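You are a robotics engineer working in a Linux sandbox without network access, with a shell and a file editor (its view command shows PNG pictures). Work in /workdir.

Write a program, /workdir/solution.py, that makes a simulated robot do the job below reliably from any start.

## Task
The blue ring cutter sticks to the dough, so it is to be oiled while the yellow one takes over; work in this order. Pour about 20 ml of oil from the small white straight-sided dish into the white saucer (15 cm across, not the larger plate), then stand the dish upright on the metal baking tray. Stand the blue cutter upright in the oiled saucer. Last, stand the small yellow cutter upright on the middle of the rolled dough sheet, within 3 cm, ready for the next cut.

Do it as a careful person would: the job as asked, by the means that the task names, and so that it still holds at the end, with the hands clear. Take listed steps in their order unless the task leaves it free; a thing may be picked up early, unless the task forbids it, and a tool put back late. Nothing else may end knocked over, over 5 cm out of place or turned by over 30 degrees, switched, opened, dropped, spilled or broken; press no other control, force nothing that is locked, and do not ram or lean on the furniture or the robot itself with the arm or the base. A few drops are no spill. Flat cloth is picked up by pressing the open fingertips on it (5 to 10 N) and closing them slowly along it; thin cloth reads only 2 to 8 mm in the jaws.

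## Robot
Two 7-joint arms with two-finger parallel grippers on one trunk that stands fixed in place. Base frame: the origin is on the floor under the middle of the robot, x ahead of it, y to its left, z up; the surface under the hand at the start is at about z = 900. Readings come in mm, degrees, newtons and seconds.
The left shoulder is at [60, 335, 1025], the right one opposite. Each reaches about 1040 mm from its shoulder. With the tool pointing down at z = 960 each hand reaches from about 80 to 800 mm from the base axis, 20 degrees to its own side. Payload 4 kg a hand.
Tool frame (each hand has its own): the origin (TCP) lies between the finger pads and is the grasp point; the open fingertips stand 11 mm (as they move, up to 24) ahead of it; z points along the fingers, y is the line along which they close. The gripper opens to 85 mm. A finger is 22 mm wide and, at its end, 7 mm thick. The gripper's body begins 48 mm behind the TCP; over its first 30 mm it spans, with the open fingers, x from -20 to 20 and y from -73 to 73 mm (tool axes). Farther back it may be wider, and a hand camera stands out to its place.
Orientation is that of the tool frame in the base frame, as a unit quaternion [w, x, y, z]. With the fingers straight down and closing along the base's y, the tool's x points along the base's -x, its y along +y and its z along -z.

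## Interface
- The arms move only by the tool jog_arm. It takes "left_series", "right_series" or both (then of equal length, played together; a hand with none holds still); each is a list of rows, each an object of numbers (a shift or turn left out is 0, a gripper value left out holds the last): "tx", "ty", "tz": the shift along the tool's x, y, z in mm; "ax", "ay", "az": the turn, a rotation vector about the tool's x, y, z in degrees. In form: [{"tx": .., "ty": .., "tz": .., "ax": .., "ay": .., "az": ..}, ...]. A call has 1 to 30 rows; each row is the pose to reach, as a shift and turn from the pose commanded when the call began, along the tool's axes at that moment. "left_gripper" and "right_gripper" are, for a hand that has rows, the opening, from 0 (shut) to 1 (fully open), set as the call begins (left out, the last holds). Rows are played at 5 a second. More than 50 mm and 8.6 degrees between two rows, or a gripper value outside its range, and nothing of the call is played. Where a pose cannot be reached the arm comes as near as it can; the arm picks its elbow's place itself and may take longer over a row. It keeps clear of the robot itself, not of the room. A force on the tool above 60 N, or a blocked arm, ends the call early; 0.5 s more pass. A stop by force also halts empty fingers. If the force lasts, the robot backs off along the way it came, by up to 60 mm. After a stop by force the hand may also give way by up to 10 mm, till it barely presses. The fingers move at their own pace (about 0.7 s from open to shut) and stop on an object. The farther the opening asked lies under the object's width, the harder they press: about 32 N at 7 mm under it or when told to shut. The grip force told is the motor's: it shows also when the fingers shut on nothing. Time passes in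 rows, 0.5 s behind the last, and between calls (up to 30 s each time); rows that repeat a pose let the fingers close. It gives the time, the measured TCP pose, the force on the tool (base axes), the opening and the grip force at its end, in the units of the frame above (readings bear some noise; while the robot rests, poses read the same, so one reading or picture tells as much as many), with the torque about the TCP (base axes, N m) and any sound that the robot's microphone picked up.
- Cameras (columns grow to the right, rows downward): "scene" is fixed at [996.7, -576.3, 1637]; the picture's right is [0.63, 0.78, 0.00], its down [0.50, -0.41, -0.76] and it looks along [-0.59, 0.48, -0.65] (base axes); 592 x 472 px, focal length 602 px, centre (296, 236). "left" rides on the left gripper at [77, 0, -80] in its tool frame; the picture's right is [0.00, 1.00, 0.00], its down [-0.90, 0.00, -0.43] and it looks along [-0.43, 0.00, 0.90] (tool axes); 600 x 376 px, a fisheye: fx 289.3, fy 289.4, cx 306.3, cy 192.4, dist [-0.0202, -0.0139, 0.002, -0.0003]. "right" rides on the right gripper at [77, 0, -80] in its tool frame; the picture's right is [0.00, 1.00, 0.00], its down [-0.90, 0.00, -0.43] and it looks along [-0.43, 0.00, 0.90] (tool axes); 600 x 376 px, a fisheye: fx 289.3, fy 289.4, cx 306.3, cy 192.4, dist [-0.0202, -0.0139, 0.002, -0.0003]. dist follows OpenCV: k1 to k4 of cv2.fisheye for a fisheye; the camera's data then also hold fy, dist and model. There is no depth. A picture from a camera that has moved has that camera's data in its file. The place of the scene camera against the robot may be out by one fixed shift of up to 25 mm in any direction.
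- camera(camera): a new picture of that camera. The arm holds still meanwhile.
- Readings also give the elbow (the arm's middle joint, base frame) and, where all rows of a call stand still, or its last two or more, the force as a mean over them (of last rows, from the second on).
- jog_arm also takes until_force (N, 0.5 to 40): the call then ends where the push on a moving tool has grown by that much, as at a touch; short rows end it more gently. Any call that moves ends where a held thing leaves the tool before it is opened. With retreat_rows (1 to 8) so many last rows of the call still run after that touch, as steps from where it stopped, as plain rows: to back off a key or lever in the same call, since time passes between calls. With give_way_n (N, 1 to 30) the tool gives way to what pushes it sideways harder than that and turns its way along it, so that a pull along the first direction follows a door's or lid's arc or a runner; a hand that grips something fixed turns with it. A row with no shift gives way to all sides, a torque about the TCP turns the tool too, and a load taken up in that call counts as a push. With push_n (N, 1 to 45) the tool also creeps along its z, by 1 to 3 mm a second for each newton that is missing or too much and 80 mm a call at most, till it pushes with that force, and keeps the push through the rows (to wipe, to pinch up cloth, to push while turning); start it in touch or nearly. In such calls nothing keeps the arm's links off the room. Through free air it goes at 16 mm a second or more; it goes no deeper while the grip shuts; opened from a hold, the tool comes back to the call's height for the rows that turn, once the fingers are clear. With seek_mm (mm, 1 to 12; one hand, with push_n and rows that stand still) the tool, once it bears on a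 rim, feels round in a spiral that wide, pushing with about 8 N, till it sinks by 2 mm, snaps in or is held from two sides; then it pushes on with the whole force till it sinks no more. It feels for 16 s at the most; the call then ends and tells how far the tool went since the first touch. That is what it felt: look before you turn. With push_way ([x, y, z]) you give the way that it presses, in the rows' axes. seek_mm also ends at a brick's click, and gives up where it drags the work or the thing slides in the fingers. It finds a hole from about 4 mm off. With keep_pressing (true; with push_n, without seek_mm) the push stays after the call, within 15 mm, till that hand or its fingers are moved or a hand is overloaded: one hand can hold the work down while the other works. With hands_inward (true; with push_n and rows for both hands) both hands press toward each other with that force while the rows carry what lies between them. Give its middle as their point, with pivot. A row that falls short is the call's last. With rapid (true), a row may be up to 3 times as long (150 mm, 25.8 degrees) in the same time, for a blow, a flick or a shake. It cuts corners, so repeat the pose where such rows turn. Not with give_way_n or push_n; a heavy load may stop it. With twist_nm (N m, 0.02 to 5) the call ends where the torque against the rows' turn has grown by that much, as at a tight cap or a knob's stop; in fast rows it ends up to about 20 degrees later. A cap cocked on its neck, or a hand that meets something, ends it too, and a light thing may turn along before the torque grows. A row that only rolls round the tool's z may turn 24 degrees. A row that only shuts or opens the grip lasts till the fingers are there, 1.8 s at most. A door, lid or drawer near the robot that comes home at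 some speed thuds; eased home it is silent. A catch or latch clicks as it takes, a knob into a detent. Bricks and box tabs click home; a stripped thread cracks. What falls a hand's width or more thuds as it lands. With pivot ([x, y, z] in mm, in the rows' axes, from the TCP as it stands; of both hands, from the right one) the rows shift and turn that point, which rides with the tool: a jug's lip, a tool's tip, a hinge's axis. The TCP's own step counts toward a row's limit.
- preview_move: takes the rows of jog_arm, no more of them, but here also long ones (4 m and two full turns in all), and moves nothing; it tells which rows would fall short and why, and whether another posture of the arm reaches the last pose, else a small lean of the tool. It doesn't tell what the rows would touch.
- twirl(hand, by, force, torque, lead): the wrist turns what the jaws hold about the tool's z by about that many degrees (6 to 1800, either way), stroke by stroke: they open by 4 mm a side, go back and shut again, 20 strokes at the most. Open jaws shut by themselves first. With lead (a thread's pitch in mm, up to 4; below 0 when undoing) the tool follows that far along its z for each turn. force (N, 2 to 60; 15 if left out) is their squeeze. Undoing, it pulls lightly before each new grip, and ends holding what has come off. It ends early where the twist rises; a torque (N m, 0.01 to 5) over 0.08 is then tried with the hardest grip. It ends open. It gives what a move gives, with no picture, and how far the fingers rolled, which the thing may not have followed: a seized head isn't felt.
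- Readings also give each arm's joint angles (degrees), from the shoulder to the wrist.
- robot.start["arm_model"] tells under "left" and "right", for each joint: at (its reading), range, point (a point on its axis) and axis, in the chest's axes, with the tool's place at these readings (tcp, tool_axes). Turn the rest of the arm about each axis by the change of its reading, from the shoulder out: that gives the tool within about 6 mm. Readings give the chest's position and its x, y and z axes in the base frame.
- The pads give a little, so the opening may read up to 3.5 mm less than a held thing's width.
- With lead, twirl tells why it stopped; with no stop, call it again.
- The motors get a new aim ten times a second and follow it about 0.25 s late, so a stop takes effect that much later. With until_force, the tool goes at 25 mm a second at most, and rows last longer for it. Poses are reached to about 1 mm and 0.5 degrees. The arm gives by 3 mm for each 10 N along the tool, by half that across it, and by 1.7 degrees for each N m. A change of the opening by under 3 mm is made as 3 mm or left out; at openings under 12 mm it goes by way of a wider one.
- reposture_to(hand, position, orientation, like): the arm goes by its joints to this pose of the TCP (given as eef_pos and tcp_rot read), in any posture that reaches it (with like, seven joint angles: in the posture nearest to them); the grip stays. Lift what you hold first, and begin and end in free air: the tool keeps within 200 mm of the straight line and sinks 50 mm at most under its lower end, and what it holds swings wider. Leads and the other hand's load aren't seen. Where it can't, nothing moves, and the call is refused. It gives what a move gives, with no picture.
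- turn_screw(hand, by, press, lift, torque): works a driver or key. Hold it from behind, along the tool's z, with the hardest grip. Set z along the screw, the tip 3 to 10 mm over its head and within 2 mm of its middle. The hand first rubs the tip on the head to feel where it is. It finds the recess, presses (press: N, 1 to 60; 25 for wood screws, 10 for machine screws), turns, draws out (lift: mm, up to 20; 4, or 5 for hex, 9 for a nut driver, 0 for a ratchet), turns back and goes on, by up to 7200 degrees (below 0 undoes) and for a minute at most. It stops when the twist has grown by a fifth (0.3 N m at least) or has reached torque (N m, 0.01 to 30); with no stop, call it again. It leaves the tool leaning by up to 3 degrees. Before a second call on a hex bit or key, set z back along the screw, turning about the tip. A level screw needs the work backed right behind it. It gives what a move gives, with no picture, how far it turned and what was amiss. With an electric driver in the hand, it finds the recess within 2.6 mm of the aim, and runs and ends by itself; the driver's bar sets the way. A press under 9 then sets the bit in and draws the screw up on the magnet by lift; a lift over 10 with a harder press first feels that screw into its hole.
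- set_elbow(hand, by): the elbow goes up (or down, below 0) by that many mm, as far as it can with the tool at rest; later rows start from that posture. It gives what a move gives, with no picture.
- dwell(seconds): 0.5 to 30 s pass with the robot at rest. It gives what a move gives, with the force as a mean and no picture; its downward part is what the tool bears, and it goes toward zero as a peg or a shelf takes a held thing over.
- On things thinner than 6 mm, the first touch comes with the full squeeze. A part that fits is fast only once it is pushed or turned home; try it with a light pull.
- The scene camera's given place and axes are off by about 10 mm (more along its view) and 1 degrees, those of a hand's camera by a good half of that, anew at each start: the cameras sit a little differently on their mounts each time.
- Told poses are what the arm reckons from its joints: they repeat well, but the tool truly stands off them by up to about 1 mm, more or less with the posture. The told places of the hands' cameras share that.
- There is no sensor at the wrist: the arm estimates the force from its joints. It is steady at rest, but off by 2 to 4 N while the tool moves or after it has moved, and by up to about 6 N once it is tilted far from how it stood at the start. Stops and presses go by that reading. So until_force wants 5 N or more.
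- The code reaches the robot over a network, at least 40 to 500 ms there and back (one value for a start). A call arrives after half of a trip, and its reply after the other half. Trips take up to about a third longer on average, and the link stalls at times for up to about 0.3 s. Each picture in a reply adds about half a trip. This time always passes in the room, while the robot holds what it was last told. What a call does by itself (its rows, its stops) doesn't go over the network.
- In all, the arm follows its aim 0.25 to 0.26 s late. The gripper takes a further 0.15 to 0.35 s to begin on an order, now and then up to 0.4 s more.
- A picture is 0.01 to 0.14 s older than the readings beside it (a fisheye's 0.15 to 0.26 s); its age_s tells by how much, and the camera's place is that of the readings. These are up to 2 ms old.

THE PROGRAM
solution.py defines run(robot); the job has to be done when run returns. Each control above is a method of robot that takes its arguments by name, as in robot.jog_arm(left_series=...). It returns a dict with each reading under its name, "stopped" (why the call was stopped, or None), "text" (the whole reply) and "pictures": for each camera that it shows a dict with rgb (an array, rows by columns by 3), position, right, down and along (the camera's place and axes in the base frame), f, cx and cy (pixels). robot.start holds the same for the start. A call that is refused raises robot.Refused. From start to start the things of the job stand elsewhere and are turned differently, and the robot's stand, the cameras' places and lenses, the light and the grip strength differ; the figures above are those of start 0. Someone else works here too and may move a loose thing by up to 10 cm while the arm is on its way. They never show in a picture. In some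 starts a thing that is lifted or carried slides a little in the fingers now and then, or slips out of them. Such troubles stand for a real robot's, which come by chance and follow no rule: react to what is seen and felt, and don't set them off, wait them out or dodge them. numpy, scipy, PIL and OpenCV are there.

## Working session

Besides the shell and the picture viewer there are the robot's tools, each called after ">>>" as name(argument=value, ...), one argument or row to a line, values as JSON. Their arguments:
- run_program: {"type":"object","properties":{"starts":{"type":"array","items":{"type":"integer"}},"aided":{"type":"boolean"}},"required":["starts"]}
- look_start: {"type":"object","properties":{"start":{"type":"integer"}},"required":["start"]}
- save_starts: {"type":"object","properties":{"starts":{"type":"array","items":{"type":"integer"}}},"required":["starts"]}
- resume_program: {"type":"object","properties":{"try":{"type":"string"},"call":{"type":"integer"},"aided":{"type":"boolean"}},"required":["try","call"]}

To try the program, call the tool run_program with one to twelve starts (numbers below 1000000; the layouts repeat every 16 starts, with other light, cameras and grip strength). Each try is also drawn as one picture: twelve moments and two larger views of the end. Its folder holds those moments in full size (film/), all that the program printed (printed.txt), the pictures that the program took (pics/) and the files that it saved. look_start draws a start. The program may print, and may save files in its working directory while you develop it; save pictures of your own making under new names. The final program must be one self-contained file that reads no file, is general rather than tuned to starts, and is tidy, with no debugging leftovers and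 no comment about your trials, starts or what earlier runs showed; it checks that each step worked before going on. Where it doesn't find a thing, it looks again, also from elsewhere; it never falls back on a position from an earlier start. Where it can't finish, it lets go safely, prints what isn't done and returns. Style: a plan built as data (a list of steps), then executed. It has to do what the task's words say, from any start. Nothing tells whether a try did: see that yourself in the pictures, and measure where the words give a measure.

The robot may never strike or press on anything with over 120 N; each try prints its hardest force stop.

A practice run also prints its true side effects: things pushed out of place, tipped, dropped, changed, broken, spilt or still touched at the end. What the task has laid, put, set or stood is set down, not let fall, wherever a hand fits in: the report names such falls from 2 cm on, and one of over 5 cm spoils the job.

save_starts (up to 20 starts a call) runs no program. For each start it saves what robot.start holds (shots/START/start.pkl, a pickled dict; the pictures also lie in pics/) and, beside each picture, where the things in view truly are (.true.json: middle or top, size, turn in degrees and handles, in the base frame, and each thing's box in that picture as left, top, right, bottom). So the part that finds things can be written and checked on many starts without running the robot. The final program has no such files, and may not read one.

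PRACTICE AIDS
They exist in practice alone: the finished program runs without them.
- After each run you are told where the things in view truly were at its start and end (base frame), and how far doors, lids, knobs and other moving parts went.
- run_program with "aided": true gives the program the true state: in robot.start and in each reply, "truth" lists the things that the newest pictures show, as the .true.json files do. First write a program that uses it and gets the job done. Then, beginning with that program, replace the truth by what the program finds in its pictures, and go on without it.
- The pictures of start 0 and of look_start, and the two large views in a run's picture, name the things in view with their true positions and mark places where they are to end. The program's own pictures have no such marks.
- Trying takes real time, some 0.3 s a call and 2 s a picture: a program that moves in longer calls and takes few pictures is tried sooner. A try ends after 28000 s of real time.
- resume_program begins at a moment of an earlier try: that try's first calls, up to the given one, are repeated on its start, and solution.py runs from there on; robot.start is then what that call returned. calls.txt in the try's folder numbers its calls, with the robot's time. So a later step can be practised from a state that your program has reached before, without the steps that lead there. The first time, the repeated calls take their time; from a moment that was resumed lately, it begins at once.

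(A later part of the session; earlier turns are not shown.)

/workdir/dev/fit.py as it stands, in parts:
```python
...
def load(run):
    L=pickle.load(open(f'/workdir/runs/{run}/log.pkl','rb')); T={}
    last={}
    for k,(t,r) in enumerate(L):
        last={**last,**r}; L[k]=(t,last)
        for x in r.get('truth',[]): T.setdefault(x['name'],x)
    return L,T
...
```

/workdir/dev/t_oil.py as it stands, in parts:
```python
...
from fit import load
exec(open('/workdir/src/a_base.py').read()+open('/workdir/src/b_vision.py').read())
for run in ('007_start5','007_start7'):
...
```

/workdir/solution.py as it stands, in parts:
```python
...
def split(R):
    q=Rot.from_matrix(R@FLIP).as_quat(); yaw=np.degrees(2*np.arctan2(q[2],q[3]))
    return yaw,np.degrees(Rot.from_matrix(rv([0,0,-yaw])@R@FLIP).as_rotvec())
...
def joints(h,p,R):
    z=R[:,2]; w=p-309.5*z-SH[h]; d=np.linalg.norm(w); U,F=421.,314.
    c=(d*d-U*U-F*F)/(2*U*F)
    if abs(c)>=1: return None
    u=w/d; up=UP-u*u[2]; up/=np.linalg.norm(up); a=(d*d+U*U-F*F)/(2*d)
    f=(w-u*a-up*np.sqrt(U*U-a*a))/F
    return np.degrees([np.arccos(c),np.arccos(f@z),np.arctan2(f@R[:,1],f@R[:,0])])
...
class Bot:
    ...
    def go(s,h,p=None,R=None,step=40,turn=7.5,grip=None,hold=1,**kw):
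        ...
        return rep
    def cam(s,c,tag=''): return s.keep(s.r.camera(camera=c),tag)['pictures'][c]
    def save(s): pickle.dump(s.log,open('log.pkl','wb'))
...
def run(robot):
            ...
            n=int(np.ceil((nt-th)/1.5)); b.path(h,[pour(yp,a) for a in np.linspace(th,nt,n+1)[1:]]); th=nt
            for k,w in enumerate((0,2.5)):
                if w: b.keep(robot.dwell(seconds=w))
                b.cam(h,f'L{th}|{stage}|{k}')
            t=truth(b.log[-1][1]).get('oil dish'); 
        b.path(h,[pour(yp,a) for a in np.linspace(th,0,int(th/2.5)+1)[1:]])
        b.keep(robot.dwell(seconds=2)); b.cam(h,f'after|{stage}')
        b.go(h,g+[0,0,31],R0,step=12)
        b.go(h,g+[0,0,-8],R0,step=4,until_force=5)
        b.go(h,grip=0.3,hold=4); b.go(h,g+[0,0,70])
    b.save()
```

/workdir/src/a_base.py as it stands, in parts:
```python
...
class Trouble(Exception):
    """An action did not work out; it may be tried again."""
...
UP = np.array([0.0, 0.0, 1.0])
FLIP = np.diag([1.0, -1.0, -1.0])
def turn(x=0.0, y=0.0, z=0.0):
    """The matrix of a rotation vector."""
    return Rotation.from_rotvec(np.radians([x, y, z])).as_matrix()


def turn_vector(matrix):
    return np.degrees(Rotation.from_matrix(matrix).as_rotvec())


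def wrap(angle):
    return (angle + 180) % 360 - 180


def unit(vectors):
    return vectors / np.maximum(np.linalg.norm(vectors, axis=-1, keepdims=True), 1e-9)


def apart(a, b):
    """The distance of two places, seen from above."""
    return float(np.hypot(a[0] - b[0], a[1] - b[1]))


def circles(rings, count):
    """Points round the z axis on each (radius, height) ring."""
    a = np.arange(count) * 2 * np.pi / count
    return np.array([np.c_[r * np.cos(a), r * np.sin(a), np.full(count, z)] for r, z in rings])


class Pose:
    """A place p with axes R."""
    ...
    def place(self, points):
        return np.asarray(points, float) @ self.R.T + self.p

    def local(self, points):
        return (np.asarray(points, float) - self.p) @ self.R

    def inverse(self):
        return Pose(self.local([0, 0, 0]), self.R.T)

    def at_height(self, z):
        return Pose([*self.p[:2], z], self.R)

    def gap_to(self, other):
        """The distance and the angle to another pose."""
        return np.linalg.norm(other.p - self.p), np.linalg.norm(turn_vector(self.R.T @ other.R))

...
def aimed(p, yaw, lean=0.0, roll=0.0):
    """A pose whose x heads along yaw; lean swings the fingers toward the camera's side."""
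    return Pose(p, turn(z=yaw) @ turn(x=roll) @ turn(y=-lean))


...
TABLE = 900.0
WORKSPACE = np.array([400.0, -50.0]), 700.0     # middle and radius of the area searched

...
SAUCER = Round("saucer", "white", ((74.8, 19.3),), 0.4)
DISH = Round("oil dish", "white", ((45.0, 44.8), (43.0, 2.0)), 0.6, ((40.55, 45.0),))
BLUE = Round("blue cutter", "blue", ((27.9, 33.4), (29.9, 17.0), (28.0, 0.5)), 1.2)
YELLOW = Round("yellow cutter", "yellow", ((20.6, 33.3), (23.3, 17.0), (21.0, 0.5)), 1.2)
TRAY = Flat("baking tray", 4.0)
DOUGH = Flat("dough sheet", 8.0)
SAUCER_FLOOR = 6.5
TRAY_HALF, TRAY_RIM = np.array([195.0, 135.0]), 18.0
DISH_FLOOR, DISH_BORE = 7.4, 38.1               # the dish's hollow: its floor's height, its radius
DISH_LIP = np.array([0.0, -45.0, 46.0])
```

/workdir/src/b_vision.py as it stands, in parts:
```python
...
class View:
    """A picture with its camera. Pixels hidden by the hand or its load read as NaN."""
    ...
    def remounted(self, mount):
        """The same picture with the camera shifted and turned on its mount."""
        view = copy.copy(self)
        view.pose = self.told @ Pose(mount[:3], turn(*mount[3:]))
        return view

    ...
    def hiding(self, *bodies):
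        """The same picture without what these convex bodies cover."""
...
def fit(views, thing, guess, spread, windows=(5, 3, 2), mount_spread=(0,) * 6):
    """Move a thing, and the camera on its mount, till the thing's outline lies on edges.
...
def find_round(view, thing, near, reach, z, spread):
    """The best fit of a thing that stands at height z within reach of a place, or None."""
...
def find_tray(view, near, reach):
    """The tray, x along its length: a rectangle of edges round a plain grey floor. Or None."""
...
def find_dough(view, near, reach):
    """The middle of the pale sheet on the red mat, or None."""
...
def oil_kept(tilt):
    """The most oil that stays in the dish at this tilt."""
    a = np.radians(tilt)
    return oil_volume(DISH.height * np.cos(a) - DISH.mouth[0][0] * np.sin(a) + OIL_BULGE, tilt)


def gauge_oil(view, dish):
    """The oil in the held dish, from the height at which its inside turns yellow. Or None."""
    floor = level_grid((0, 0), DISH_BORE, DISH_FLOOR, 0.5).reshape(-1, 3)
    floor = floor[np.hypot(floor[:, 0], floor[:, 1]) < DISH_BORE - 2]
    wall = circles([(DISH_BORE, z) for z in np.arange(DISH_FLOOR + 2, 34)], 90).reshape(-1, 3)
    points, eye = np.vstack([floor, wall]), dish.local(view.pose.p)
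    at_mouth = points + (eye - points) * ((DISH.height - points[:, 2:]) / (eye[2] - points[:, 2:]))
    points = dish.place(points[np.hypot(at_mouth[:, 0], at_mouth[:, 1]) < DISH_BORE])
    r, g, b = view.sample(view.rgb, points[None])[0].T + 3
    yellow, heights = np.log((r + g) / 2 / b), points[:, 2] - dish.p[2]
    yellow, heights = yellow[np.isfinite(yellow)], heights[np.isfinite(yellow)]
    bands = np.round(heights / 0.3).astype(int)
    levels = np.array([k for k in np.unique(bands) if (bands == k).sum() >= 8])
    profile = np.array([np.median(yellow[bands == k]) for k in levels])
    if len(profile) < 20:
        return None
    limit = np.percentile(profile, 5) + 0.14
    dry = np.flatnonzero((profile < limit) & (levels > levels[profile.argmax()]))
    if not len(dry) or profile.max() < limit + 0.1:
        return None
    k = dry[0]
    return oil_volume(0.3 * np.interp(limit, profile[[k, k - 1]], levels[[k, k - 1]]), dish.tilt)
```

```bash
cd /workdir/src; python3 - <<'E'
s=open('b_vision.py').read()
s=s.replace('''    wall = circles([(DISH_BORE, z) for z in np.arange(DISH_FLOOR + 2, 34)], 90).reshape(-1, 3)
    points, eye = np.vstack([floor, wall]), dish.local(view.pose.p)
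    at_mouth = points + (eye - points) * ((DISH.height - points[:, 2:]) / (eye[2] - points[:, 2:]))
    points = dish.place(points[np.hypot(at_mouth[:, 0], at_mouth[:, 1]) < DISH_BORE])
''','''    eye = dish.local(view.pose.p)
    at_mouth = floor + (eye - floor) * (DISH.height - DISH_FLOOR) / (eye[2] - DISH_FLOOR)
    points = dish.place(floor[np.hypot(at_mouth[:, 0], at_mouth[:, 1]) < DISH_BORE])
''').replace("from the height at which its inside turns yellow","from the height at which its floor turns yellow")
open('b_vision.py','w').write(s)
E
cat > c_arm.py <<'E'


# ---------------------------------------------------------------------------------- arms

CLEAR = TABLE + 100.0               # an empty hand at this height passes over everything
CARRY = TABLE + 40.0                # height of a carried thing's foot
CAMERA = np.array([77.0, 0.0, 80.0])
SIGHT = turn(y=17.5) @ -UP          # from the camera, past the fingertips
FREE, LOADED, GENTLE = (40, 8), (18, 5), (6, 2)     # paces, in mm and degrees a row


def gripper_bodies(opening):
    """Convex pieces that cover the gripper, in the hand's frame."""
    half, tip = opening / 2, -24 + 13 * (opening / 85) ** 2
    finger = [(11.5, half - 0.5, half + 8.5, tip), (12.5, half - 0.5, half + 17, tip + 38)]
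    knuckle = [(19, half, half + 20, tip + 33), (20, 0, half + 48, tip + 62), (20, 0, 75, 70)]
    return [[(x, side * y, z) for depth, inner, outer, z in piece
             for x in (-depth, depth) for y in (inner, outer)]
            for piece in (finger, knuckle) for side in (-1, 1)]


class Arm:
    """One arm, with its camera and what it holds."""

    UPPER, FORE, HAND = 421.0, 314.0, 309.5

    def __init__(self, robot, side):
        self.robot, self.side = robot, side
        self.mirror = 1 if side == "right" else -1
        self.shoulder = np.array([60.0, -332.0 * self.mirror, 1025.0])
        self.mount = None           # the camera's error on its mount, once measured
        self.load = None            # the thing held
        self.grip = Pose()          # the hand in the frame of the thing held
        self.read(robot.start)

    def read(self, reply):
        w, x, y, z = reply[f"{self.side}_tcp_rot"]
        self.hand = Pose(reply[f"{self.side}_eef_pos"], Rotation.from_quat([x, y, z, w]).as_matrix() @ FLIP)
        self.opening = reply[f"{self.side}_opening"]
        self.joints = np.array(reply[f"{self.side}_joint angles"], float)

    @property
    def pose(self):
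        """The pose of the load, or of the hand when it is empty."""
        return self.hand @ self.grip.inverse()

    def bearing(self, p):
        return float(np.degrees(np.arctan2(p[1] - self.shoulder[1], p[0] - self.shoulder[0])))

    def posture(self, hand):
        """Rough joint angles that reach a pose with the elbow up, or None."""
        wrist = hand.place(self.HAND * UP)
        span = np.linalg.norm(wrist - self.shoulder)
        bend = (span ** 2 - self.UPPER ** 2 - self.FORE ** 2) / (2 * self.UPPER * self.FORE)
        if abs(bend) >= 1:
            return None
        along = (wrist - self.shoulder) / span
        rise = np.arccos((span ** 2 + self.UPPER ** 2 - self.FORE ** 2) / (2 * span * self.UPPER))
        upper = along * np.cos(rise) + unit(UP - along * along[2]) * np.sin(rise)
        fore = unit(along * span - upper * self.UPPER) @ hand.R
        angles = np.degrees([np.arccos(along[2]) - rise, 0, np.arccos(bend), 0, np.arccos(-fore[2]),
                             self.mirror * np.arctan2(-fore[1], fore[0])])
        return np.r_[self.mirror * self.bearing(wrist), angles]

    def ease(self, hand):
        """By how many degrees the joints stay within their comfortable ranges at a pose."""
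        q = self.posture(hand)
        if q is None:
            return -90.0
        return min(q[1] + 20, q[3] - 15, 135 - q[3], q[5] - 10, 117 - q[5], 175 - abs(q[6]))

    def follow(self, poses, opening=None, guard=None):
        """Take the load, or the empty hand, through some poses. True if the guard felt a touch."""
        rows = []
        for pose in [*poses, poses[-1], poses[-1]]:
            step = self.hand.inverse() @ pose @ self.grip
            values = np.r_[FLIP @ step.p, FLIP @ turn_vector(step.R)]
            rows.append(dict(zip(("tx", "ty", "tz", "ax", "ay", "az"), values.tolist())))
        order = {f"{self.side}_series": rows}
        if opening is not None:
            order[f"{self.side}_gripper"] = opening / 85
        if guard is not None:
            order["until_force"] = guard
        reply = self.robot.jog_arm(**order)
        self.read(reply)
        stopped = reply["stopped"] or ""
        if self.load and ("left the tool" in stopped or self.opening < HOLDS[self.load].width / 2):
            lost, self.load, self.grip = self.load, None, Pose()
            raise Trouble(f"the {lost.name} slipped out of the fingers")
        if guard is not None and "as much as was asked" in stopped:
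            return True
        distance, angle = self.pose.gap_to(poses[-1])
        if stopped or distance > 6 or angle > 3:
            raise Trouble(f"the {self.side} arm did not arrive: {stopped or 'out of reach'}")
        return False

    def move(self, goal, pace, opening=None, guard=None):
        """Go straight to a pose, starting and ending softly and never winding the wrist up."""
        start = self.pose
        wound = self.bearing(start.p) + self.mirror * self.joints[6]
        yaws = np.array([wound + wrap(start.yaw - wound) - self.bearing(start.p),
                         wrap(goal.yaw - self.bearing(goal.p))])
        tilts = [turn_vector(turn(z=-pose.yaw) @ pose.R) for pose in (start, goal)]

        def between(share):
            p = start.p + share * (goal.p - start.p)
            yaw = self.bearing(p) + yaws[0] + share * (yaws[1] - yaws[0])
            return Pose(p, turn(z=yaw) @ turn(*(tilts[0] + share * (tilts[1] - tilts[0]))))

        shares = np.linspace(0, 1, 21)
        gaps = np.array([between(a).gap_to(between(b)) for a, b in zip(shares, shares[1:])])
        count = max(1, int(np.ceil((gaps * 20 / pace).max())))
        legs = int(np.ceil(count / 25))
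        speeds = np.r_[0.25, 0.75, np.ones(int(np.ceil(count / legs)) - 1), 0.6, 0.2]
        for leg in range(legs):
            poses = [between((leg + share) / legs) for share in np.cumsum(speeds) / speeds.sum()]
            if self.follow(poses, opening, guard):
                return True
        return False

    def set_fingers(self, opening):
        self.follow([self.pose] * 5, opening)

    def travel(self, goal, opening=85):
        """Take the empty hand to a pose over the things, rising first if it is among them."""
        if self.hand.p[2] < CLEAR - 5:
            self.move(self.hand.at_height(CLEAR), LOADED)
        try:
            self.move(goal, FREE, opening)
            twisted = abs(self.joints[2]) > 80 or abs(self.joints[0] - self.posture(goal)[0]) > 80
        except Trouble:
            twisted = True
        if twisted:
            self.untwist(goal.at_height(max(goal.p[2], CLEAR + 70)))
            self.move(goal, FREE, opening)

    def untwist(self, goal):
        """Go to a pose in free air by the joints, ending with the elbow up."""
        like = self.posture(goal)
        if like is None:
            raise Trouble(f"the {self.side} arm cannot reach that far")
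        self.move(self.hand.at_height(max(self.hand.p[2], goal.p[2])), FREE)
        x, y, z, w = Rotation.from_matrix(goal.R @ FLIP).as_quat().tolist()
        self.read(self.robot.reposture_to(hand=self.side, position=goal.p.tolist(),
                                          orientation=[w, x, y, z], like=like.tolist()))

    def park(self):
        spot = np.array([400.0, -600.0 * self.mirror, TABLE + 290])
        if np.linalg.norm(self.hand.p - spot) > 10:
            self.travel(aimed(spot, self.bearing(spot) + 90 * self.mirror))

    def look(self):
        """A picture from the hand's camera, without the gripper."""
        view = View(self.robot.camera(camera=self.side)["pictures"][self.side])
        if self.mount is not None:
            view = view.remounted(self.mount)
        return view.hiding(*map(self.hand.place, gripper_bodies(self.opening)))

    def viewpoints(self, target, distance):
        """Comfortable poses from which the camera has a place in the middle of its picture."""
        poses = []
        for yaw, lean, roll in itertools.product(range(-140, 141, 20), (-10, 5, 20, 35, 50), (-20, 0, 20)):
            R = aimed(target, self.bearing(target) + yaw, lean, roll).R
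            hand = Pose(target - R @ (CAMERA + distance * SIGHT), R)
            if hand.p[2] >= CLEAR - 4 and self.ease(hand) > 12:
                poses.append(hand)
        return poses

    def face(self, target, distance):
        """Bring the camera over a place, as squarely as is comfortable, and take a picture."""
        def cost(hand):
            slant = np.degrees(np.arccos(-(hand.R @ SIGHT)[2]))
            return slant + 0.08 * self.hand.gap_to(hand)[1] - min(self.ease(hand), 25)

        poses = self.viewpoints(target, distance)
        if not poses:
            raise Trouble(f"the {self.side} camera cannot get a view")
        self.travel(min(poses, key=cost))
        return self.look()
E
cat > d_job.py <<'E'


# ------------------------------------------------------------------------------ planning

@dataclass(frozen=True)
class Hold:
    """How a thing is taken."""
    point: tuple            # the grasp point, in the thing's frame
    roll: float
    leans: tuple
    opening: float          # of the fingers as they come and go
    width: float            # what the fingers read when they hold it

    def grip(self, lean):
        return aimed(self.point, 0, lean, self.roll)


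HOLDS = {
    DISH: Hold((0, 42, 43.5), -3.7, (0, 15, 30), 27, 6.5),
    BLUE: Hold((0, 0, 29), 0, (-15, 0, 10, 20, 30, 40), 83, 59),
    YELLOW: Hold((0, 0, 30), 0, (-15, 0, 10, 20, 30, 40), 70, 45),
}


def pouring(saucer, yaw, tilt):
    """The dish's pose with its lip over the saucer's middle and its foot clear of the saucer."""
    R = turn(z=yaw) @ turn(x=tilt)
    lowest = CARRY - 14 * min(tilt / 40, 1)
    return Pose([*saucer[:2], lowest + DISH_LIP[2] * np.cos(np.radians(min(tilt, 85)))] - R @ DISH_LIP, R)


def best_yaw(arm, grip, poses_at, bonus=lambda yaw: 0.0):
    """The yaw at which an arm is most at ease in all of some poses of its load, with its merit."""
    bearing = arm.bearing(poses_at(0)[0].p)

    def merit(yaw):
        return min(25, *(arm.ease(pose @ grip) for pose in poses_at(yaw))) + bonus(yaw)

    return max((merit(bearing + turned), bearing + turned) for turned in range(-150, 151, 10))


def distance_to_line(point, a, b):
    a, b, point = a[:2], b[:2], point[:2]
    share = np.clip((point - a) @ (b - a) / max((b - a) @ (b - a), 1e-9), 0, 1)
    return apart(point, a + share * (b - a))


def detour(start, end, obstacles):
    """The places to pass, none or one, on a short way round some (middle, radius) obstacles."""
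    def cost(vias):
        legs = list(zip([start, *vias], [*vias, end]))
        intrusion = sum(max(0, min(radius, apart(middle, start), apart(middle, end))
                            - min(distance_to_line(middle, a, b) for a, b in legs))
                        for middle, radius in obstacles)
        return sum(apart(a, b) for a, b in legs) + 30 * len(vias) + 12 * intrusion

    aside = unit(np.cross(UP, end - start))
    vias = [start + share * (end - start) + offset * aside
            for share in (0.1, 0.3, 0.5, 0.7, 0.9) for offset in range(-150, 151, 25)]
    return min([[]] + [[via] for via in vias if via[0] > min(start[0], end[0]) - 10], key=cost)


# ----------------------------------------------------------------------------------- job

class Job:
    """What is known of the room, and the actions and checks that the plan is made of."""

    def __init__(self, robot):
        self.robot = robot
        self.arms = [Arm(robot, "left"), Arm(robot, "right")]
        self.where = {}                 # the last known pose of each thing
        self.scene_mount = None         # the scene camera's error, once measured
        self.taken_from = None          # where the thing in hand stood
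        self.oil_at_first = None
        self.oil_poured = 0.0

    # finding things

    def level_under(self, p):
        """The height at which a thing at this place would stand."""
        if SAUCER in self.where and apart(p, self.where[SAUCER].p) < 45:
            return TABLE + SAUCER_FLOOR
        if TRAY in self.where and (np.abs(self.where[TRAY].local(p)[:2]) < TRAY_HALF - 30).all():
            return TABLE + TRAY.top
        if DOUGH in self.where and apart(p, self.where[DOUGH].p) < 120:
            return TABLE + DOUGH.top
        return TABLE

    def find(self, view, thing, near, reach, spread=(12, 12, 4, 2, 2)):
        if thing is TRAY:
            return find_tray(view, near, reach)
        if thing is DOUGH:
            return find_dough(view, near, reach)
        return find_round(view, thing, near, reach, TABLE if thing is SAUCER else self.level_under(near), spread)

    def survey(self):
        """Take from the scene camera the places of things that are new or have clearly moved."""
        view = View(self.robot.camera(camera="scene")["pictures"]["scene"])
        rough = self.scene_mount is None
        view = view if rough else view.remounted(self.scene_mount)
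        for thing in (SAUCER, TRAY, DOUGH, DISH, BLUE, YELLOW):
            known = self.where.get(thing)
            if any(arm.load is thing for arm in self.arms) or (thing is DOUGH and known):
                continue
            near, reach = WORKSPACE if known is None else (known.p, 170)
            found = self.find(view, thing, near, reach, (30, 30, 30 if rough else 6, 0, 0))
            if found and (known is None or apart(found.pose.p, known.p) > 30):
                self.where[thing] = found.pose
        return view

    def sight(self, view, thing, reach=130):
        """Look for a thing where it was last. Gives how far off it is, or None if it is not seen."""
        known = self.where[thing].p
        found = self.find(view, thing, known, reach)
        if found is None:
            return None
        self.where[thing] = found.pose
        return apart(found.pose.p, known)

    def nearest_arm(self, p):
        return min(self.arms, key=lambda arm: apart(arm.shoulder, p))

    def engage(self, arm):
        """Get the other arm out of the way."""
        for other in self.arms:
            if other is not arm:
                other.park()

    def search(self, thing):
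        """Find a thing that is not where it was: by the scene camera, then from above."""
        last = self.where.pop(thing, None)
        for arm in self.arms:
            arm.park()
        self.survey()
        spots = [known.p for known in (self.where.get(thing), last) if known]
        spots += [np.array([x, y, TABLE]) for y in (-100, 250, -450) for x in (420, 700)]
        for spot in spots:
            arm = self.nearest_arm(spot)
            self.engage(arm)
            found = self.find(arm.face(spot, 300), thing, spot, 300, (15, 15, 7, 2, 2))
            if found:
                self.where[thing] = found.pose
                return
        self.where.pop(thing, None)
        raise Trouble(f"the {thing.name} is nowhere to be seen")

    def known(self, thing):
        if thing not in self.where:
            self.search(thing)
        return self.where[thing]

    def inspect(self, thing, arm=None):
        """Measure a thing's pose with a hand camera from right above it."""
        for _ in range(3):
            spot = self.known(thing).p
            arm = arm or self.nearest_arm(spot)
            self.ready(arm)
            moved = self.sight(arm.face(spot + 15 * UP, 200 if isinstance(thing, Round) else 320), thing)
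            if moved is None:
                self.search(thing)
            elif moved < 40:
                return self.where[thing]
        raise Trouble(f"the {thing.name} cannot be seen clearly")

    def ready(self, arm):
        """Make an arm the working one, measuring its camera's mount the first time."""
        self.engage(arm)
        for _ in range(3):
            if arm.mount is not None:
                return
            self.calibrate(arm)
        if arm.mount is None:
            raise Trouble(f"the {arm.side} camera's pictures of the saucer do not agree")

    def calibrate(self, arm):
        """Fit the hand camera's mount to the saucer's rim as seen from several sides."""
        spot = self.known(SAUCER).p
        self.engage(arm)
        found = self.find(arm.face(spot, 260), SAUCER, spot, 160, (20, 20, 8, 0, 0))
        if found is None or abs(found.pose.p[2] - TABLE) > 25:
            return self.search(SAUCER)
        guess = found.pose.at_height(TABLE)
        target = guess.p + SAUCER.height * UP
        options = arm.viewpoints(target, 185) + arm.viewpoints(target, 215)
        chosen = [arm.hand]
        for _ in range(3):
            chosen.append(max(options, key=lambda a: min(a.gap_to(b)[1] for b in chosen) - 0.4 * a.tilt
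                              + min(arm.ease(a), 25)))
        views = []
        for hand in sorted(chosen, key=lambda a: wrap(a.yaw - arm.bearing(a.p)) * -arm.mirror * np.sign(arm.joints[6])):
            arm.travel(hand)
            views.append(arm.look())
        joint = fit(views, SAUCER, guess, (15, 15, 0, 0, 0), (14, 7, 4, 2, 2), (5, 5, 7, 0.6, 0.6, 0.6))
        self.where[SAUCER] = joint.pose
        if joint.support > 0.75:
            arm.mount = joint.mount

    def align_scene_camera(self):
        """Shift the scene camera so that it sees the saucer where a hand camera did."""
        for arm in self.arms:
            arm.park()
        view = View(self.robot.camera(camera="scene")["pictures"]["scene"])
        saucer = self.where[SAUCER].p
        found = self.find(view, SAUCER, saucer, 130, (30, 30, 30, 0, 0))
        if found:
            self.scene_mount = np.r_[(saucer - found.pose.p) @ view.pose.R, 0, 0, 0]
            self.where = {SAUCER: self.where[SAUCER]}
        self.survey()

    # choosing arm and grip

    def neighbours(self, *but):
        return [(thing, pose.p) for thing, pose in self.where.items()
                if isinstance(thing, Round) and thing not in but]

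    def crowding(self, thing, hand):
        """How far the open fingers at a pose come too near to other things."""
        half = HOLDS[thing].opening / 2 + 6
        tips = hand.place([(0, side * half, -15) for side in (-1, 1)])
        return sum(max(0, other.radius + 32 - apart(tip, p))
                   for other, p in self.neighbours(thing) for tip in tips
                   if p[2] + other.height + 8 > tip[2] and other is not SAUCER or 40 < apart(tip, p) and other is SAUCER and tip[2] < p[2] + other.height + 8)

    def standing_yaw(self, arm, thing, grip, p):
        """The best yaw for taking or leaving a thing at a place, with its merit."""
        def poses_at(yaw):
            return [aimed(p, yaw), aimed(p + 65 * UP, yaw)]

        def bonus(yaw):
            return -0.5 * self.crowding(thing, aimed(p, yaw) @ grip) - 0.02 * abs(wrap(yaw - arm.pose.yaw))

        return best_yaw(arm, grip, poses_at, bonus)

    def pouring_yaw(self, arm, grip):
        saucer = self.known(SAUCER).p
        return best_yaw(arm, grip, lambda yaw: [pouring(saucer, yaw, tilt) for tilt in (0, 30, 55, 80)],
                        lambda yaw: -0.02 * abs(wrap(yaw - arm.pose.yaw)))

    def berth(self, arm, thing, grip, base):
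        """The best pose in which to leave a thing on its base, with its merit."""
        middle = self.known(base)
        spots = [middle.p]
        if base is TRAY:
            spots = [middle.place([x, y, 0]) for x in range(-110, 111, 55) for y in (-45, 0, 45)]
        options = []
        for spot in spots:
            p = np.array([*spot[:2], self.level_under(spot)])
            merit, yaw = self.standing_yaw(arm, thing, grip, p)
            options.append((merit - 0.04 * apart(spot, middle.p), aimed(p, yaw)))
        return max(options, key=lambda option: option[0])

    def choose(self, thing, base, pour):
        """The arm, grip and yaw with which a thing is best taken for all that is to follow."""
        options = []
        for arm, lean in itertools.product(self.arms, HOLDS[thing].leans):
            grip = HOLDS[thing].grip(lean)
            merit, yaw = self.standing_yaw(arm, thing, grip, self.known(thing).p)
            merit = min(merit, self.berth(arm, thing, grip, base)[0])
            if pour:
                merit = min(merit, self.pouring_yaw(arm, grip)[0])
            liking = merit - (0.5 if thing is DISH else 0.12) * abs(lean) + 3 * (arm.mount is not None)
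            options.append((liking, merit, arm, grip, yaw))
        _, merit, arm, grip, yaw = max(options, key=lambda option: option[0])
        if merit < -5:
            raise Trouble(f"no arm reaches both the {thing.name} and the {base.name}")
        return arm, grip, yaw

    # handling things

    def holder(self, thing):
        return next((arm for arm in self.arms if arm.load is thing), None)

    def take(self, thing, base, pour=False):
        """Pick a thing up, unless it is in hand, and give the arm that holds it."""
        if self.holder(thing):
            return self.holder(thing)
        hold = HOLDS[thing]
        self.survey()
        for _ in range(5):
            arm, grip, yaw = self.choose(thing, base, pour)
            self.ready(arm)
            arm.travel((aimed(self.known(thing).p, yaw) @ grip).at_height(CLEAR + 5), hold.opening)
            moved = self.sight(arm.look(), thing)
            if moved is None:
                self.search(thing)
            elif moved < 25:
                break
        else:
            raise Trouble(f"the {thing.name} cannot be seen clearly")

        seen = self.where[thing].p
        level = self.level_under(seen)
        stand = aimed([*seen[:2], level if abs(seen[2] - level) < 5 else seen[2]], yaw)
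        arm.move((stand @ grip).at_height(arm.hand.p[2]), LOADED)
        if arm.move(stand @ grip, GENTLE, guard=9):
            raise Trouble(f"the fingers met something on their way to the {thing.name}")
        if self.sight(arm.look(), thing, 20) is None or apart(self.where[thing].p, stand.p) > 6:
            raise Trouble(f"the {thing.name} is not between the fingers")
        arm.set_fingers(0)
        if abs(arm.opening - hold.width) > 5:
            arm.set_fingers(hold.opening)
            raise Trouble(f"the fingers did not close on the {thing.name}")
        arm.load, arm.grip, self.taken_from = thing, stand.inverse() @ arm.hand, stand
        self.check_grip(arm)
        arm.move(stand.at_height(CARRY), GENTLE)
        self.check_grip(arm)
        return arm

    def check_grip(self, arm):
        """Measure how the load sits in the fingers. Gives the picture."""
        view = arm.look()
        found = fit([view], arm.load, arm.pose, (5, 3, 5, 3, 6), (8, 4, 2.5, 2))
        if found.support > 0.5:
            distance, angle = arm.pose.gap_to(found.pose)
            if distance > 2.5 or angle > 3 or arm.load is DISH:
                arm.grip = found.pose.inverse() @ arm.hand
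        self.where[arm.load] = arm.pose
        return view

    def carry(self, arm, goal):
        """Carry the load to a pose, low over the table and round the other things."""
        start = arm.pose.at_height(goal.p[2])
        obstacles = [(p, other.radius + arm.load.radius + 20) for other, p in self.neighbours(arm.load)]
        for via in detour(start.p, goal.p, obstacles):
            turned = np.mean([wrap(pose.yaw - arm.bearing(pose.p)) for pose in (start, goal)])
            passing = aimed(via, arm.bearing(via) + turned)
            if arm.ease(passing @ arm.grip) > 5:
                arm.move(passing, LOADED)
        arm.move(goal, LOADED)

    def bring_over(self, arm, base, aim):
        """Carry the load to the pose that aim gives, again if its base is then seen elsewhere."""
        for _ in range(4):
            merit, goal = aim()
            if merit < -5:
                raise Trouble(f"the {base.name} is out of the {arm.side} arm's reach")
            self.carry(arm, goal.at_height(CARRY))
            view = self.check_grip(arm).hiding(arm.pose.place(circles(arm.load.outline, 24)))
            if base is DOUGH:
                return goal
            moved = self.sight(view, base)
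            if moved is None:
                self.survey()
            elif moved < (25 if base is TRAY else 3):
                return goal
        raise Trouble(f"the {base.name} cannot be seen under the {arm.load.name}")

    def set_down(self, arm, stand, press=4.0):
        """Lower the load till it stands, let go and rise. press is how much lower it may go."""
        thing = arm.load
        arm.move(stand.at_height(stand.p[2] + 14), GENTLE)
        self.check_grip(arm)
        arm.move(stand.at_height(stand.p[2] + 5), GENTLE)
        arm.move(stand.at_height(stand.p[2] - press), (0.8, 1), guard=5)
        self.where[thing] = stand
        arm.load, arm.grip = None, Pose()
        arm.set_fingers(HOLDS[thing].opening)
        arm.move(arm.hand.at_height(CLEAR + 5), LOADED)

    def recover(self):
        """After trouble: put down what is held where it was taken, and get the hands clear."""
        for arm in self.arms:
            if arm.load:
                arm.move(aimed(arm.pose.p, arm.pose.yaw).at_height(max(CARRY, arm.pose.p[2])), GENTLE)
                self.carry(arm, self.taken_from.at_height(CARRY))
                self.set_down(arm, self.taken_from)
            if arm.hand.p[2] < CLEAR - 5:
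                arm.move(arm.hand.at_height(CLEAR + 5), LOADED)

    # the plan's actions and their checks

    def look_round(self):
        for arm in self.arms:
            arm.park()
        self.survey()
        self.ready(self.choose(DISH, TRAY, pour=True)[0])
        self.align_scene_camera()

    def tilt_dish(self, arm, yaw, tilt, rate, settle):
        """Turn the dish about its lip at so many degrees a row, let the oil settle, and gauge it."""
        start = arm.pose.tilt
        tilts = np.linspace(start, tilt, int(np.ceil(abs(tilt - start) / rate)) + 1)[1:]
        poses = [pouring(self.where[SAUCER].p, yaw, a) for a in tilts]
        for k in range(0, len(poses), 28):
            arm.follow(poses[k:k + 28])
        self.robot.dwell(seconds=settle)
        return gauge_oil(self.check_grip(arm), arm.pose)

    def pour(self, amount):
        arm = self.take(DISH, TRAY, pour=True)

        def aim():
            merit, yaw = self.pouring_yaw(arm, arm.grip)
            return merit, pouring(self.where[SAUCER].p, yaw, 0)

        yaw = self.bring_over(arm, SAUCER, aim).yaw
        readings, tilt = [], 18
        while tilt < 60 and (not readings or oil_kept(tilt) > 1.25 * np.median(readings)):
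            reading = self.tilt_dish(arm, yaw, tilt, 2.5, 1.5)
            readings += [] if reading is None else [reading]
            tilt += 4
        if not readings:
            raise Trouble("the oil in the dish cannot be seen")
        if self.oil_at_first is None:
            self.oil_at_first = float(np.median(readings))
        rest = max(self.oil_at_first - amount, 0.3)
        last = brentq(lambda a: oil_kept(a) - rest, 1, 95)
        for tilt in (last - 8, last - 3, last):
            self.tilt_dish(arm, yaw, tilt, 0.8, 2.5)
        readings = [self.tilt_dish(arm, yaw, last - back, 2.5, 1.5) for back in (12, 20, 28)]
        self.oil_poured = self.oil_at_first - float(np.median([r or 0.0 for r in readings]))
        self.tilt_dish(arm, yaw, 0, 3, 1)

    def poured(self, amount):
        print(f"{self.oil_poured:.1f} ml of {self.oil_at_first:.1f} ml poured")
        return self.oil_poured > 0.85 * amount

    def stand(self, thing, base):
        if base is DOUGH and not self.holder(thing):
            self.inspect(DOUGH)
        arm = self.take(thing, base)
        goal = self.bring_over(arm, base, lambda: self.berth(arm, thing, arm.grip, base))
        self.set_down(arm, goal, press=1.0 if base is DOUGH else 5.0)

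    def stands(self, thing, base):
        arm = min(self.arms, key=lambda arm: apart(arm.hand.p, self.where[thing].p))
        below = self.inspect(base, arm)
        pose = self.inspect(thing, arm)
        offset = below.local(pose.p)[:2]
        print(f"the {thing.name} stands {np.hypot(*offset):.0f} mm from the {base.name}'s middle,"
              f" tilted by {pose.tilt:.0f} degrees")
        if base is TRAY:
            return pose.tilt < 6 and (np.abs(offset) < TRAY_HALF - thing.radius - 15).all()
        return pose.tilt < 8 and np.hypot(*offset) < 12


@dataclass(frozen=True)
class Step:
    text: str
    action: callable
    check: callable = None
    arguments: tuple = ()


PLAN = [
    Step("find the things", Job.look_round),
    Step("pour 20 ml of oil into the saucer", Job.pour, Job.poured, (20.0,)),
    Step("stand the dish on the baking tray", Job.stand, Job.stands, (DISH, TRAY)),
    Step("stand the blue cutter in the saucer", Job.stand, Job.stands, (BLUE, SAUCER)),
    Step("stand the yellow cutter on the middle of the dough", Job.stand, Job.stands, (YELLOW, DOUGH)),
]
ATTEMPTS = 5


def attempt(robot, action, *arguments):
    """Run an action; on trouble say what it was and give None."""
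    try:
        result = action(*arguments)
        return True if result is None else result
    except (Trouble, robot.Refused) as trouble:
        print(trouble)
        return None


def perform(job, step):
    """Do a step till its check passes. False if it never does."""
    for _ in range(ATTEMPTS):
        if attempt(job.robot, step.action, job, *step.arguments) and (
                step.check is None or attempt(job.robot, step.check, job, *step.arguments)):
            return True
        attempt(job.robot, job.recover)
    return False


def run(robot):
    job = Job(robot)
    remaining = list(PLAN)
    while remaining and perform(job, remaining[0]):
        remaining.pop(0)
    for arm in job.arms:
        attempt(robot, arm.park)
    for step in remaining:
        print("not done:", step.text)
E
cat > ../dev/debug.py <<'E'


# ---- development wrapper (not part of the final program)
import pickle, time, functools, traceback
LOG=[]; NAMES={SAUCER:'saucer',DISH:'oil dish',BLUE:'round dough cutter',YELLOW:'small dough cutter',TRAY:'baking tray',DOUGH:'dough sheet'}
TR={}; DBG=open('debug.txt','w'); CLK=[0]; NPIC=[0]
def dbg(*a): print('%6.1f p%d'%(CLK[0],NPIC[0]),*a,file=DBG,flush=True)
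class Proxy:
    def __init__(s,r): s._r=r; s.start=r.start; s.Refused=r.Refused; s.note('start',{},r.start)
    def note(s,n,k,rep):
        for x in rep.get('truth',[]) or []:
            if x['name'] in NAMES.values(): TR[x['name']]=x
        CLK[0]=rep.get('clock',CLK[0])
        if n=='camera':
            NPIC[0]+=1; a=[a for a in JOB[0].arms if a.side==k['camera']]
            a=a[0] if a else None
            LOG.append(dict(n=NPIC[0],cam=k['camera'],pic=rep['pictures'][k['camera']],truth=dict(TR),clock=CLK[0],where={t.name:(p.p,p.R) for t,p in JOB[0].where.items()},
                arm=a and dict(hand=(a.hand.p,a.hand.R),grip=(a.grip.p,a.grip.R),load=a.load and a.load.name,opening=a.opening,mount=a.mount),stack=[f.name for f in traceback.extract_stack()][-9:-3]))
        if rep.get('stopped'): dbg('   stop:',rep['stopped'][:110],[np.round(rep[h+'_ft_force'],1).tolist() for h in('left','right') if h+'_series' in k])
        if 'thud' in rep.get('text','') or 'sound' in rep.get('text',''): dbg('   SOUND',[l for l in rep['text'].split('\n') if 'thud' in l or 'sound' in l])
    def __getattr__(s,n):
        def f(**k):
            rep=getattr(s._r,n)(**k); s.note(n,k,rep); return rep
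        return f
def terr(thing,pose):
    t=TR.get(NAMES[thing])
    if not t: return ''
    if isinstance(thing,Flat): return 'err %s'%np.round(pose.p[:2]-t['centre'][:2],1)
    return 'err %s tilt %.1f/%s'%(np.round(pose.place([0,0,thing.height/2+.3])-t['centre'],1),pose.tilt,t.get('tilt'))
def hook(o,n,after):
    g=o[n] if isinstance(o,dict) else getattr(o,n)
    @functools.wraps(g)
    def f(*a,**k):
        r=g(*a,**k); after(r,*a,**k); return r
    o.__setitem__(n,f) if isinstance(o,dict) else setattr(o,n,f)
hook(Job,'find',lambda r,s,v,t,*a,**k: dbg('find',t.name,'scene' if v.fisheye is None else 'hand','NONE' if r is None else '%s sup %.2f seen %.2f %s'%(np.round(r.pose.p),r.support,r.seen,terr(t,r.pose))) if v.fisheye is not None or r is None or VERB else 0)
VERB=False
def _fit(r,views,t,g,sp,*a,**k):
    c=traceback.extract_stack()[-3].name
    if c=='calibrate': dbg('calib sup %.2f'%r.support,np.round(r.mount,2),terr(t,r.pose))
    if c=='check_grip': dbg('inhand',t.name,'sup %.2f seen %.2f'%(r.support,r.seen),'d',np.round(g.local(r.pose.p),1),np.round(turn_vector(g.R.T@r.pose.R)[:2],1),terr(t,r.pose))
hook(globals(),'fit',_fit)
hook(globals(),'gauge_oil',lambda r,v,d: dbg('   gauge tilt %.1f'%d.tilt,r and round(r,1),'kept %.1f'%oil_kept(d.tilt)))
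hook(Job,'choose',lambda r,s,t,*a,**k: dbg('choose',t.name,r[0].side,'lean %.0f'%-turn_vector(r[1].R)[1],'yaw-b %.0f'%wrap(r[2]-r[0].bearing(s.where[t].p))))
hook(Arm,'set_fingers',lambda r,a,o: dbg('fingers',o,'->',a.opening,'z %.1f'%a.hand.p[2],'q',np.round(a.joints)))
hook(Arm,'untwist',lambda r,a,g: dbg('UNTWIST',a.side,np.round(a.joints)))
hook(Job,'carry',lambda r,s,a,g: dbg('carried to',np.round(g.p),'yaw-b %.0f'%wrap(g.yaw-a.bearing(g.p)),'ease %.0f'%a.ease(a.hand),'q',np.round(a.joints)))
hook(Job,'search',lambda r,s,t: dbg('SEARCHED',t.name))
JOB=[None]; hook(Job,'__init__',lambda r,s,*a: JOB.__setitem__(0,s))
_print=print
def print(*a,**k):
    _print(*a,**k)
    if 'file' not in k: dbg('PRINT',*a)
_run=run
def run(robot):
    t0=time.time()
    try: _run(Proxy(robot))
    finally:
        dbg('real %.0f s'%(time.time()-t0))
        for e in LOG: e['pic']={**e['pic'],'rgb':cv2.imencode('.png',np.asarray(e['pic']['rgb']))[1]}
        pickle.dump(LOG,open('log.pkl','wb'))
E
cat > ../mk.sh <<'E'
#!/bin/bash
cd /workdir; cat src/a_base.py src/b_vision.py src/c_arm.py src/d_job.py > final.py; cat final.py "$@" > solution.py; python3 -m py_compile solution.py && wc -l final.py
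E
chmod +x ../mk.sh; ../mk.sh dev/debug.py; df -h /workdir | tail -1
```

```text
1087 final.py
/dev/vda        252G  2.2G   80G   3% /
```

>>> run_program(
  starts=[0,3],
  aided=true,
)

```text
start 0: the program crashed; ended at 11 s after 3 calls; force stops 0; side effects: none; picture: runs/010_start0/film.png
truly, at the start (base frame, mm): oil dish middle [386.0, 60.0, 923.0], turned -172.0 degrees; saucer middle [459.0, -92.0, 910.0], turned 2.0 degrees; baking tray middle [455.0, 320.0, 909.0], turned -90.0 degrees; round dough cutter middle [702.0, -82.0, 925.0], turned -83.0 degrees; small dough cutter middle [382.0, -464.0, 917.0], turned -57.0 degrees; dough sheet middle [789.0, -116.0, 904.0]; dough scrap middle [652.0, -195.0, 904.0]; dough round middle [674.0, -154.0, 906.0]
truly, at the end (base frame, mm): oil dish middle [386.0, 60.0, 923.0], turned -172.0 degrees; saucer middle [459.0, -92.0, 910.0], turned 2.0 degrees; baking tray middle [455.0, 320.0, 909.0], turned -90.0 degrees; round dough cutter middle [702.0, -82.0, 925.0], turned -83.0 degrees; small dough cutter middle [382.0, -464.0, 917.0], turned -57.0 degrees; dough sheet middle [789.0, -116.0, 904.0]; large dough cutter middle [660.0, -700.0, 917.0], turned -40.0 degrees
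truly, parts that move: top left chest drawer slides from 0 (shut) to 475 (open) mm: 0 at the start, 0 to 0 on the way, 0 at the end
Traceback (most recent call last):
  File "solution.py", line 1144, in run
    try: _run(Proxy(robot))
         ~~~~^^^^^^^^^^^^^^
  File "solution.py", line 1082, in run
    while remaining and perform(job, remaining[0]):
                        ~~~~~~~^^^^^^^^^^^^^^^^^^^
  File "solution.py", line 1072, in perform
    if attempt(job.robot, step.action, job, *step.arguments) and (
       ~~~~~~~^^^^^^^^^^^^^^^^^^^^^^^^^^^^^^^^^^^^^^^^^^^^^^
  File "solution.py", line 1062, in attempt
    result = action(*arguments)
  File "solution.py", line 979, in look_round
    self.survey()
    ~~~~~~~~~~~^^
  File "solution.py", line 710, in survey
    found = self.find(view, thing, near, reach, (30, 30, 30 if rough else 6, 0, 0))
  File "solution.py", line 1121, in f
    r=g(*a,**k); after(r,*a,**k); return r
  File "solution.py", line 698, in find
    return find_round(view, thing, near, reach, TABLE if thing is SAUCER else self.level_under(near), spread)
                                                                              ~~~~~~~~~~~~~~~~^^^^^^
  File "solution.py", line 687, in level_under
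    if TRAY in self.where and (np.abs(self.where[TRAY].local(p)[:2]) < TRAY_HALF - 30).all():
                                      ~~~~~~~~~~~~~~~~~~~~~~^^^
  File "solution.py", line 69, in local
    return (np.asarray(points, float) - self.p) @ self.R
            ~~~~~~~~~~~~~~~~~~~~~~~~~~^~~~~~~~
ValueError: operands could not be broadcast together with shapes (2,) (3,)

start 3: the program crashed; ended at 16 s after 4 calls; force stops 0; side effects: none; picture: runs/010_start3/film.png
truly, at the start (base frame, mm): oil dish middle [589.0, -107.0, 923.0], turned 160.0 degrees; saucer middle [434.0, -464.0, 910.0], turned 126.0 degrees; baking tray middle [505.0, 170.0, 909.0], turned -90.0 degrees; round dough cutter middle [752.0, -232.0, 925.0], turned -83.0 degrees; small dough cutter middle [585.0, -491.0, 917.0], turned 105.0 degrees; dough sheet middle [839.0, -266.0, 904.0]; dough scrap middle [702.0, -345.0, 904.0]; dough round middle [734.0, -364.0, 905.0]; dough round middle [724.0, -304.0, 906.0]
truly, at the end (base frame, mm): oil dish middle [589.0, -107.0, 923.0], turned 160.0 degrees; saucer middle [434.0, -464.0, 910.0], turned 126.0 degrees; baking tray middle [505.0, 170.0, 909.0], turned -90.0 degrees; round dough cutter middle [752.0, -232.0, 925.0], turned -83.0 degrees; small dough cutter middle [585.0, -491.0, 917.0], turned 105.0 degrees; dough sheet middle [839.0, -266.0, 904.0]
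Traceback (most recent call last):
  File "solution.py", line 1144, in run
    try: _run(Proxy(robot))
         ~~~~^^^^^^^^^^^^^^
  File "solution.py", line 1082, in run
    while remaining and perform(job, remaining[0]):
                        ~~~~~~~^^^^^^^^^^^^^^^^^^^
  File "solution.py", line 1072, in perform
    if attempt(job.robot, step.action, job, *step.arguments) and (
       ~~~~~~~^^^^^^^^^^^^^^^^^^^^^^^^^^^^^^^^^^^^^^^^^^^^^^
  File "solution.py", line 1062, in attempt
    result = action(*arguments)
  File "solution.py", line 979, in look_round
    self.survey()
    ~~~~~~~~~~~^^
  File "solution.py", line 710, in survey
    found = self.find(view, thing, near, reach, (30, 30, 30 if rough else 6, 0, 0))
  File "solution.py", line 1121, in f
    r=g(*a,**k); after(r,*a,**k); return r
  File "solution.py", line 698, in find
    return find_round(view, thing, near, reach, TABLE if thing is SAUCER else self.level_under(near), spread)
                                                                              ~~~~~~~~~~~~~~~~^^^^^^
  File "solution.py", line 687, in level_under
    if TRAY in self.where and (np.abs(self.where[TRAY].local(p)[:2]) < TRAY_HALF - 30).all():
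                                      ~~~~~~~~~~~~~~~~~~~~~~^^^
  File "solution.py", line 69, in local
    return (np.asarray(points, float) - self.p) @ self.R
            ~~~~~~~~~~~~~~~~~~~~~~~~~~^~~~~~~~
ValueError: operands could not be broadcast together with shapes (2,) (3,)
```

```bash
cd /workdir; sed -i 's/WORKSPACE = np.array(\[400.0, -50.0\]), 700.0     #/WORKSPACE = np.array([400.0, -50.0, TABLE]), 700.0      #/' src/a_base.py; ./mk.sh dev/debug.py; wc -l src/*
```

```text
1087 final.py
  137 src/a_base.py
  288 src/b_vision.py
  179 src/c_arm.py
  483 src/d_job.py
 1087 total
```

>>> run_program(
  starts=[0,3],
  aided=true,
)

```text
start 0: the program ran to its end; ended at 362 s after 211 calls; force stops 0; side effects: none; picture: runs/011_start0/film.png
truly, at the start (base frame, mm): oil dish middle [386.0, 60.0, 923.0], turned -172.0 degrees; saucer middle [459.0, -92.0, 910.0], turned 2.0 degrees; baking tray middle [455.0, 320.0, 909.0], turned -90.0 degrees; round dough cutter middle [702.0, -82.0, 925.0], turned -83.0 degrees; small dough cutter middle [382.0, -464.0, 917.0], turned -57.0 degrees; dough sheet middle [789.0, -116.0, 904.0]; dough scrap middle [652.0, -195.0, 904.0]; dough round middle [674.0, -154.0, 906.0]
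truly, at the end (base frame, mm): oil dish middle [386.0, 62.0, 923.0], turned -177.0 degrees; saucer middle [459.0, -92.0, 910.0], turned 2.0 degrees; baking tray middle [455.0, 320.0, 909.0], turned -90.0 degrees; round dough cutter middle [702.0, -82.0, 925.0], turned -83.0 degrees; small dough cutter middle [382.0, -464.0, 917.0], turned -57.0 degrees; dough sheet middle [789.0, -116.0, 904.0]; large dough cutter middle [660.0, -700.0, 917.0], turned -40.0 degrees
truly, parts that move: top left chest drawer slides from 0 (shut) to 475 (open) mm: 0 at the start, 0 to 0 on the way, 0 at the end; left table cupboard door turns from 0 (shut) to 108 (open) degrees: 0 at the start, 0 to 0 on the way, 0 at the end; second left chest drawer slides from 0 (shut) to 475 (open) mm: 0 at the start, 0 to 0 on the way, 0 at the end
20.9 ml of 28.4 ml poured
the baking tray cannot be seen under the oil dish
the baking tray cannot be seen under the oil dish
the baking tray cannot be seen under the oil dish
the baking tray cannot be seen under the oil dish
the baking tray cannot be seen under the oil dish
not done: stand the dish on the baking tray
not done: stand the blue cutter in the saucer
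not done: stand the yellow cutter on the middle of the dough

start 3: the program ran to its end; ended at 432 s after 213 calls; force stops 0; side effects: none; picture: runs/011_start3/film.png
truly, at the start (base frame, mm): oil dish middle [589.0, -107.0, 923.0], turned 160.0 degrees; saucer middle [434.0, -464.0, 910.0], turned 126.0 degrees; baking tray middle [505.0, 170.0, 909.0], turned -90.0 degrees; round dough cutter middle [752.0, -232.0, 925.0], turned -83.0 degrees; small dough cutter middle [585.0, -491.0, 917.0], turned 105.0 degrees; dough sheet middle [839.0, -266.0, 904.0]; dough scrap middle [702.0, -345.0, 904.0]; dough round middle [734.0, -364.0, 905.0]; dough round middle [724.0, -304.0, 906.0]
truly, at the end (base frame, mm): oil dish middle [586.0, -111.0, 923.0], turned 165.0 degrees; saucer middle [434.0, -464.0, 910.0], turned 126.0 degrees; baking tray middle [505.0, 170.0, 909.0], turned -90.0 degrees; round dough cutter middle [752.0, -232.0, 925.0], turned -83.0 degrees; small dough cutter middle [585.0, -491.0, 917.0], turned 105.0 degrees; dough sheet middle [839.0, -266.0, 904.0]
truly, parts that move: top left chest drawer slides from 0 (shut) to 475 (open) mm: 0 at the start, 0 to 0 on the way, 0 at the end
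19.8 ml of 27.3 ml poured
the baking tray cannot be seen under the oil dish
the baking tray cannot be seen under the oil dish
the baking tray cannot be seen under the oil dish
the baking tray cannot be seen under the oil dish
the baking tray cannot be seen under the oil dish
not done: stand the dish on the baking tray
not done: stand the blue cutter in the saucer
not done: stand the yellow cutter on the middle of the dough
```

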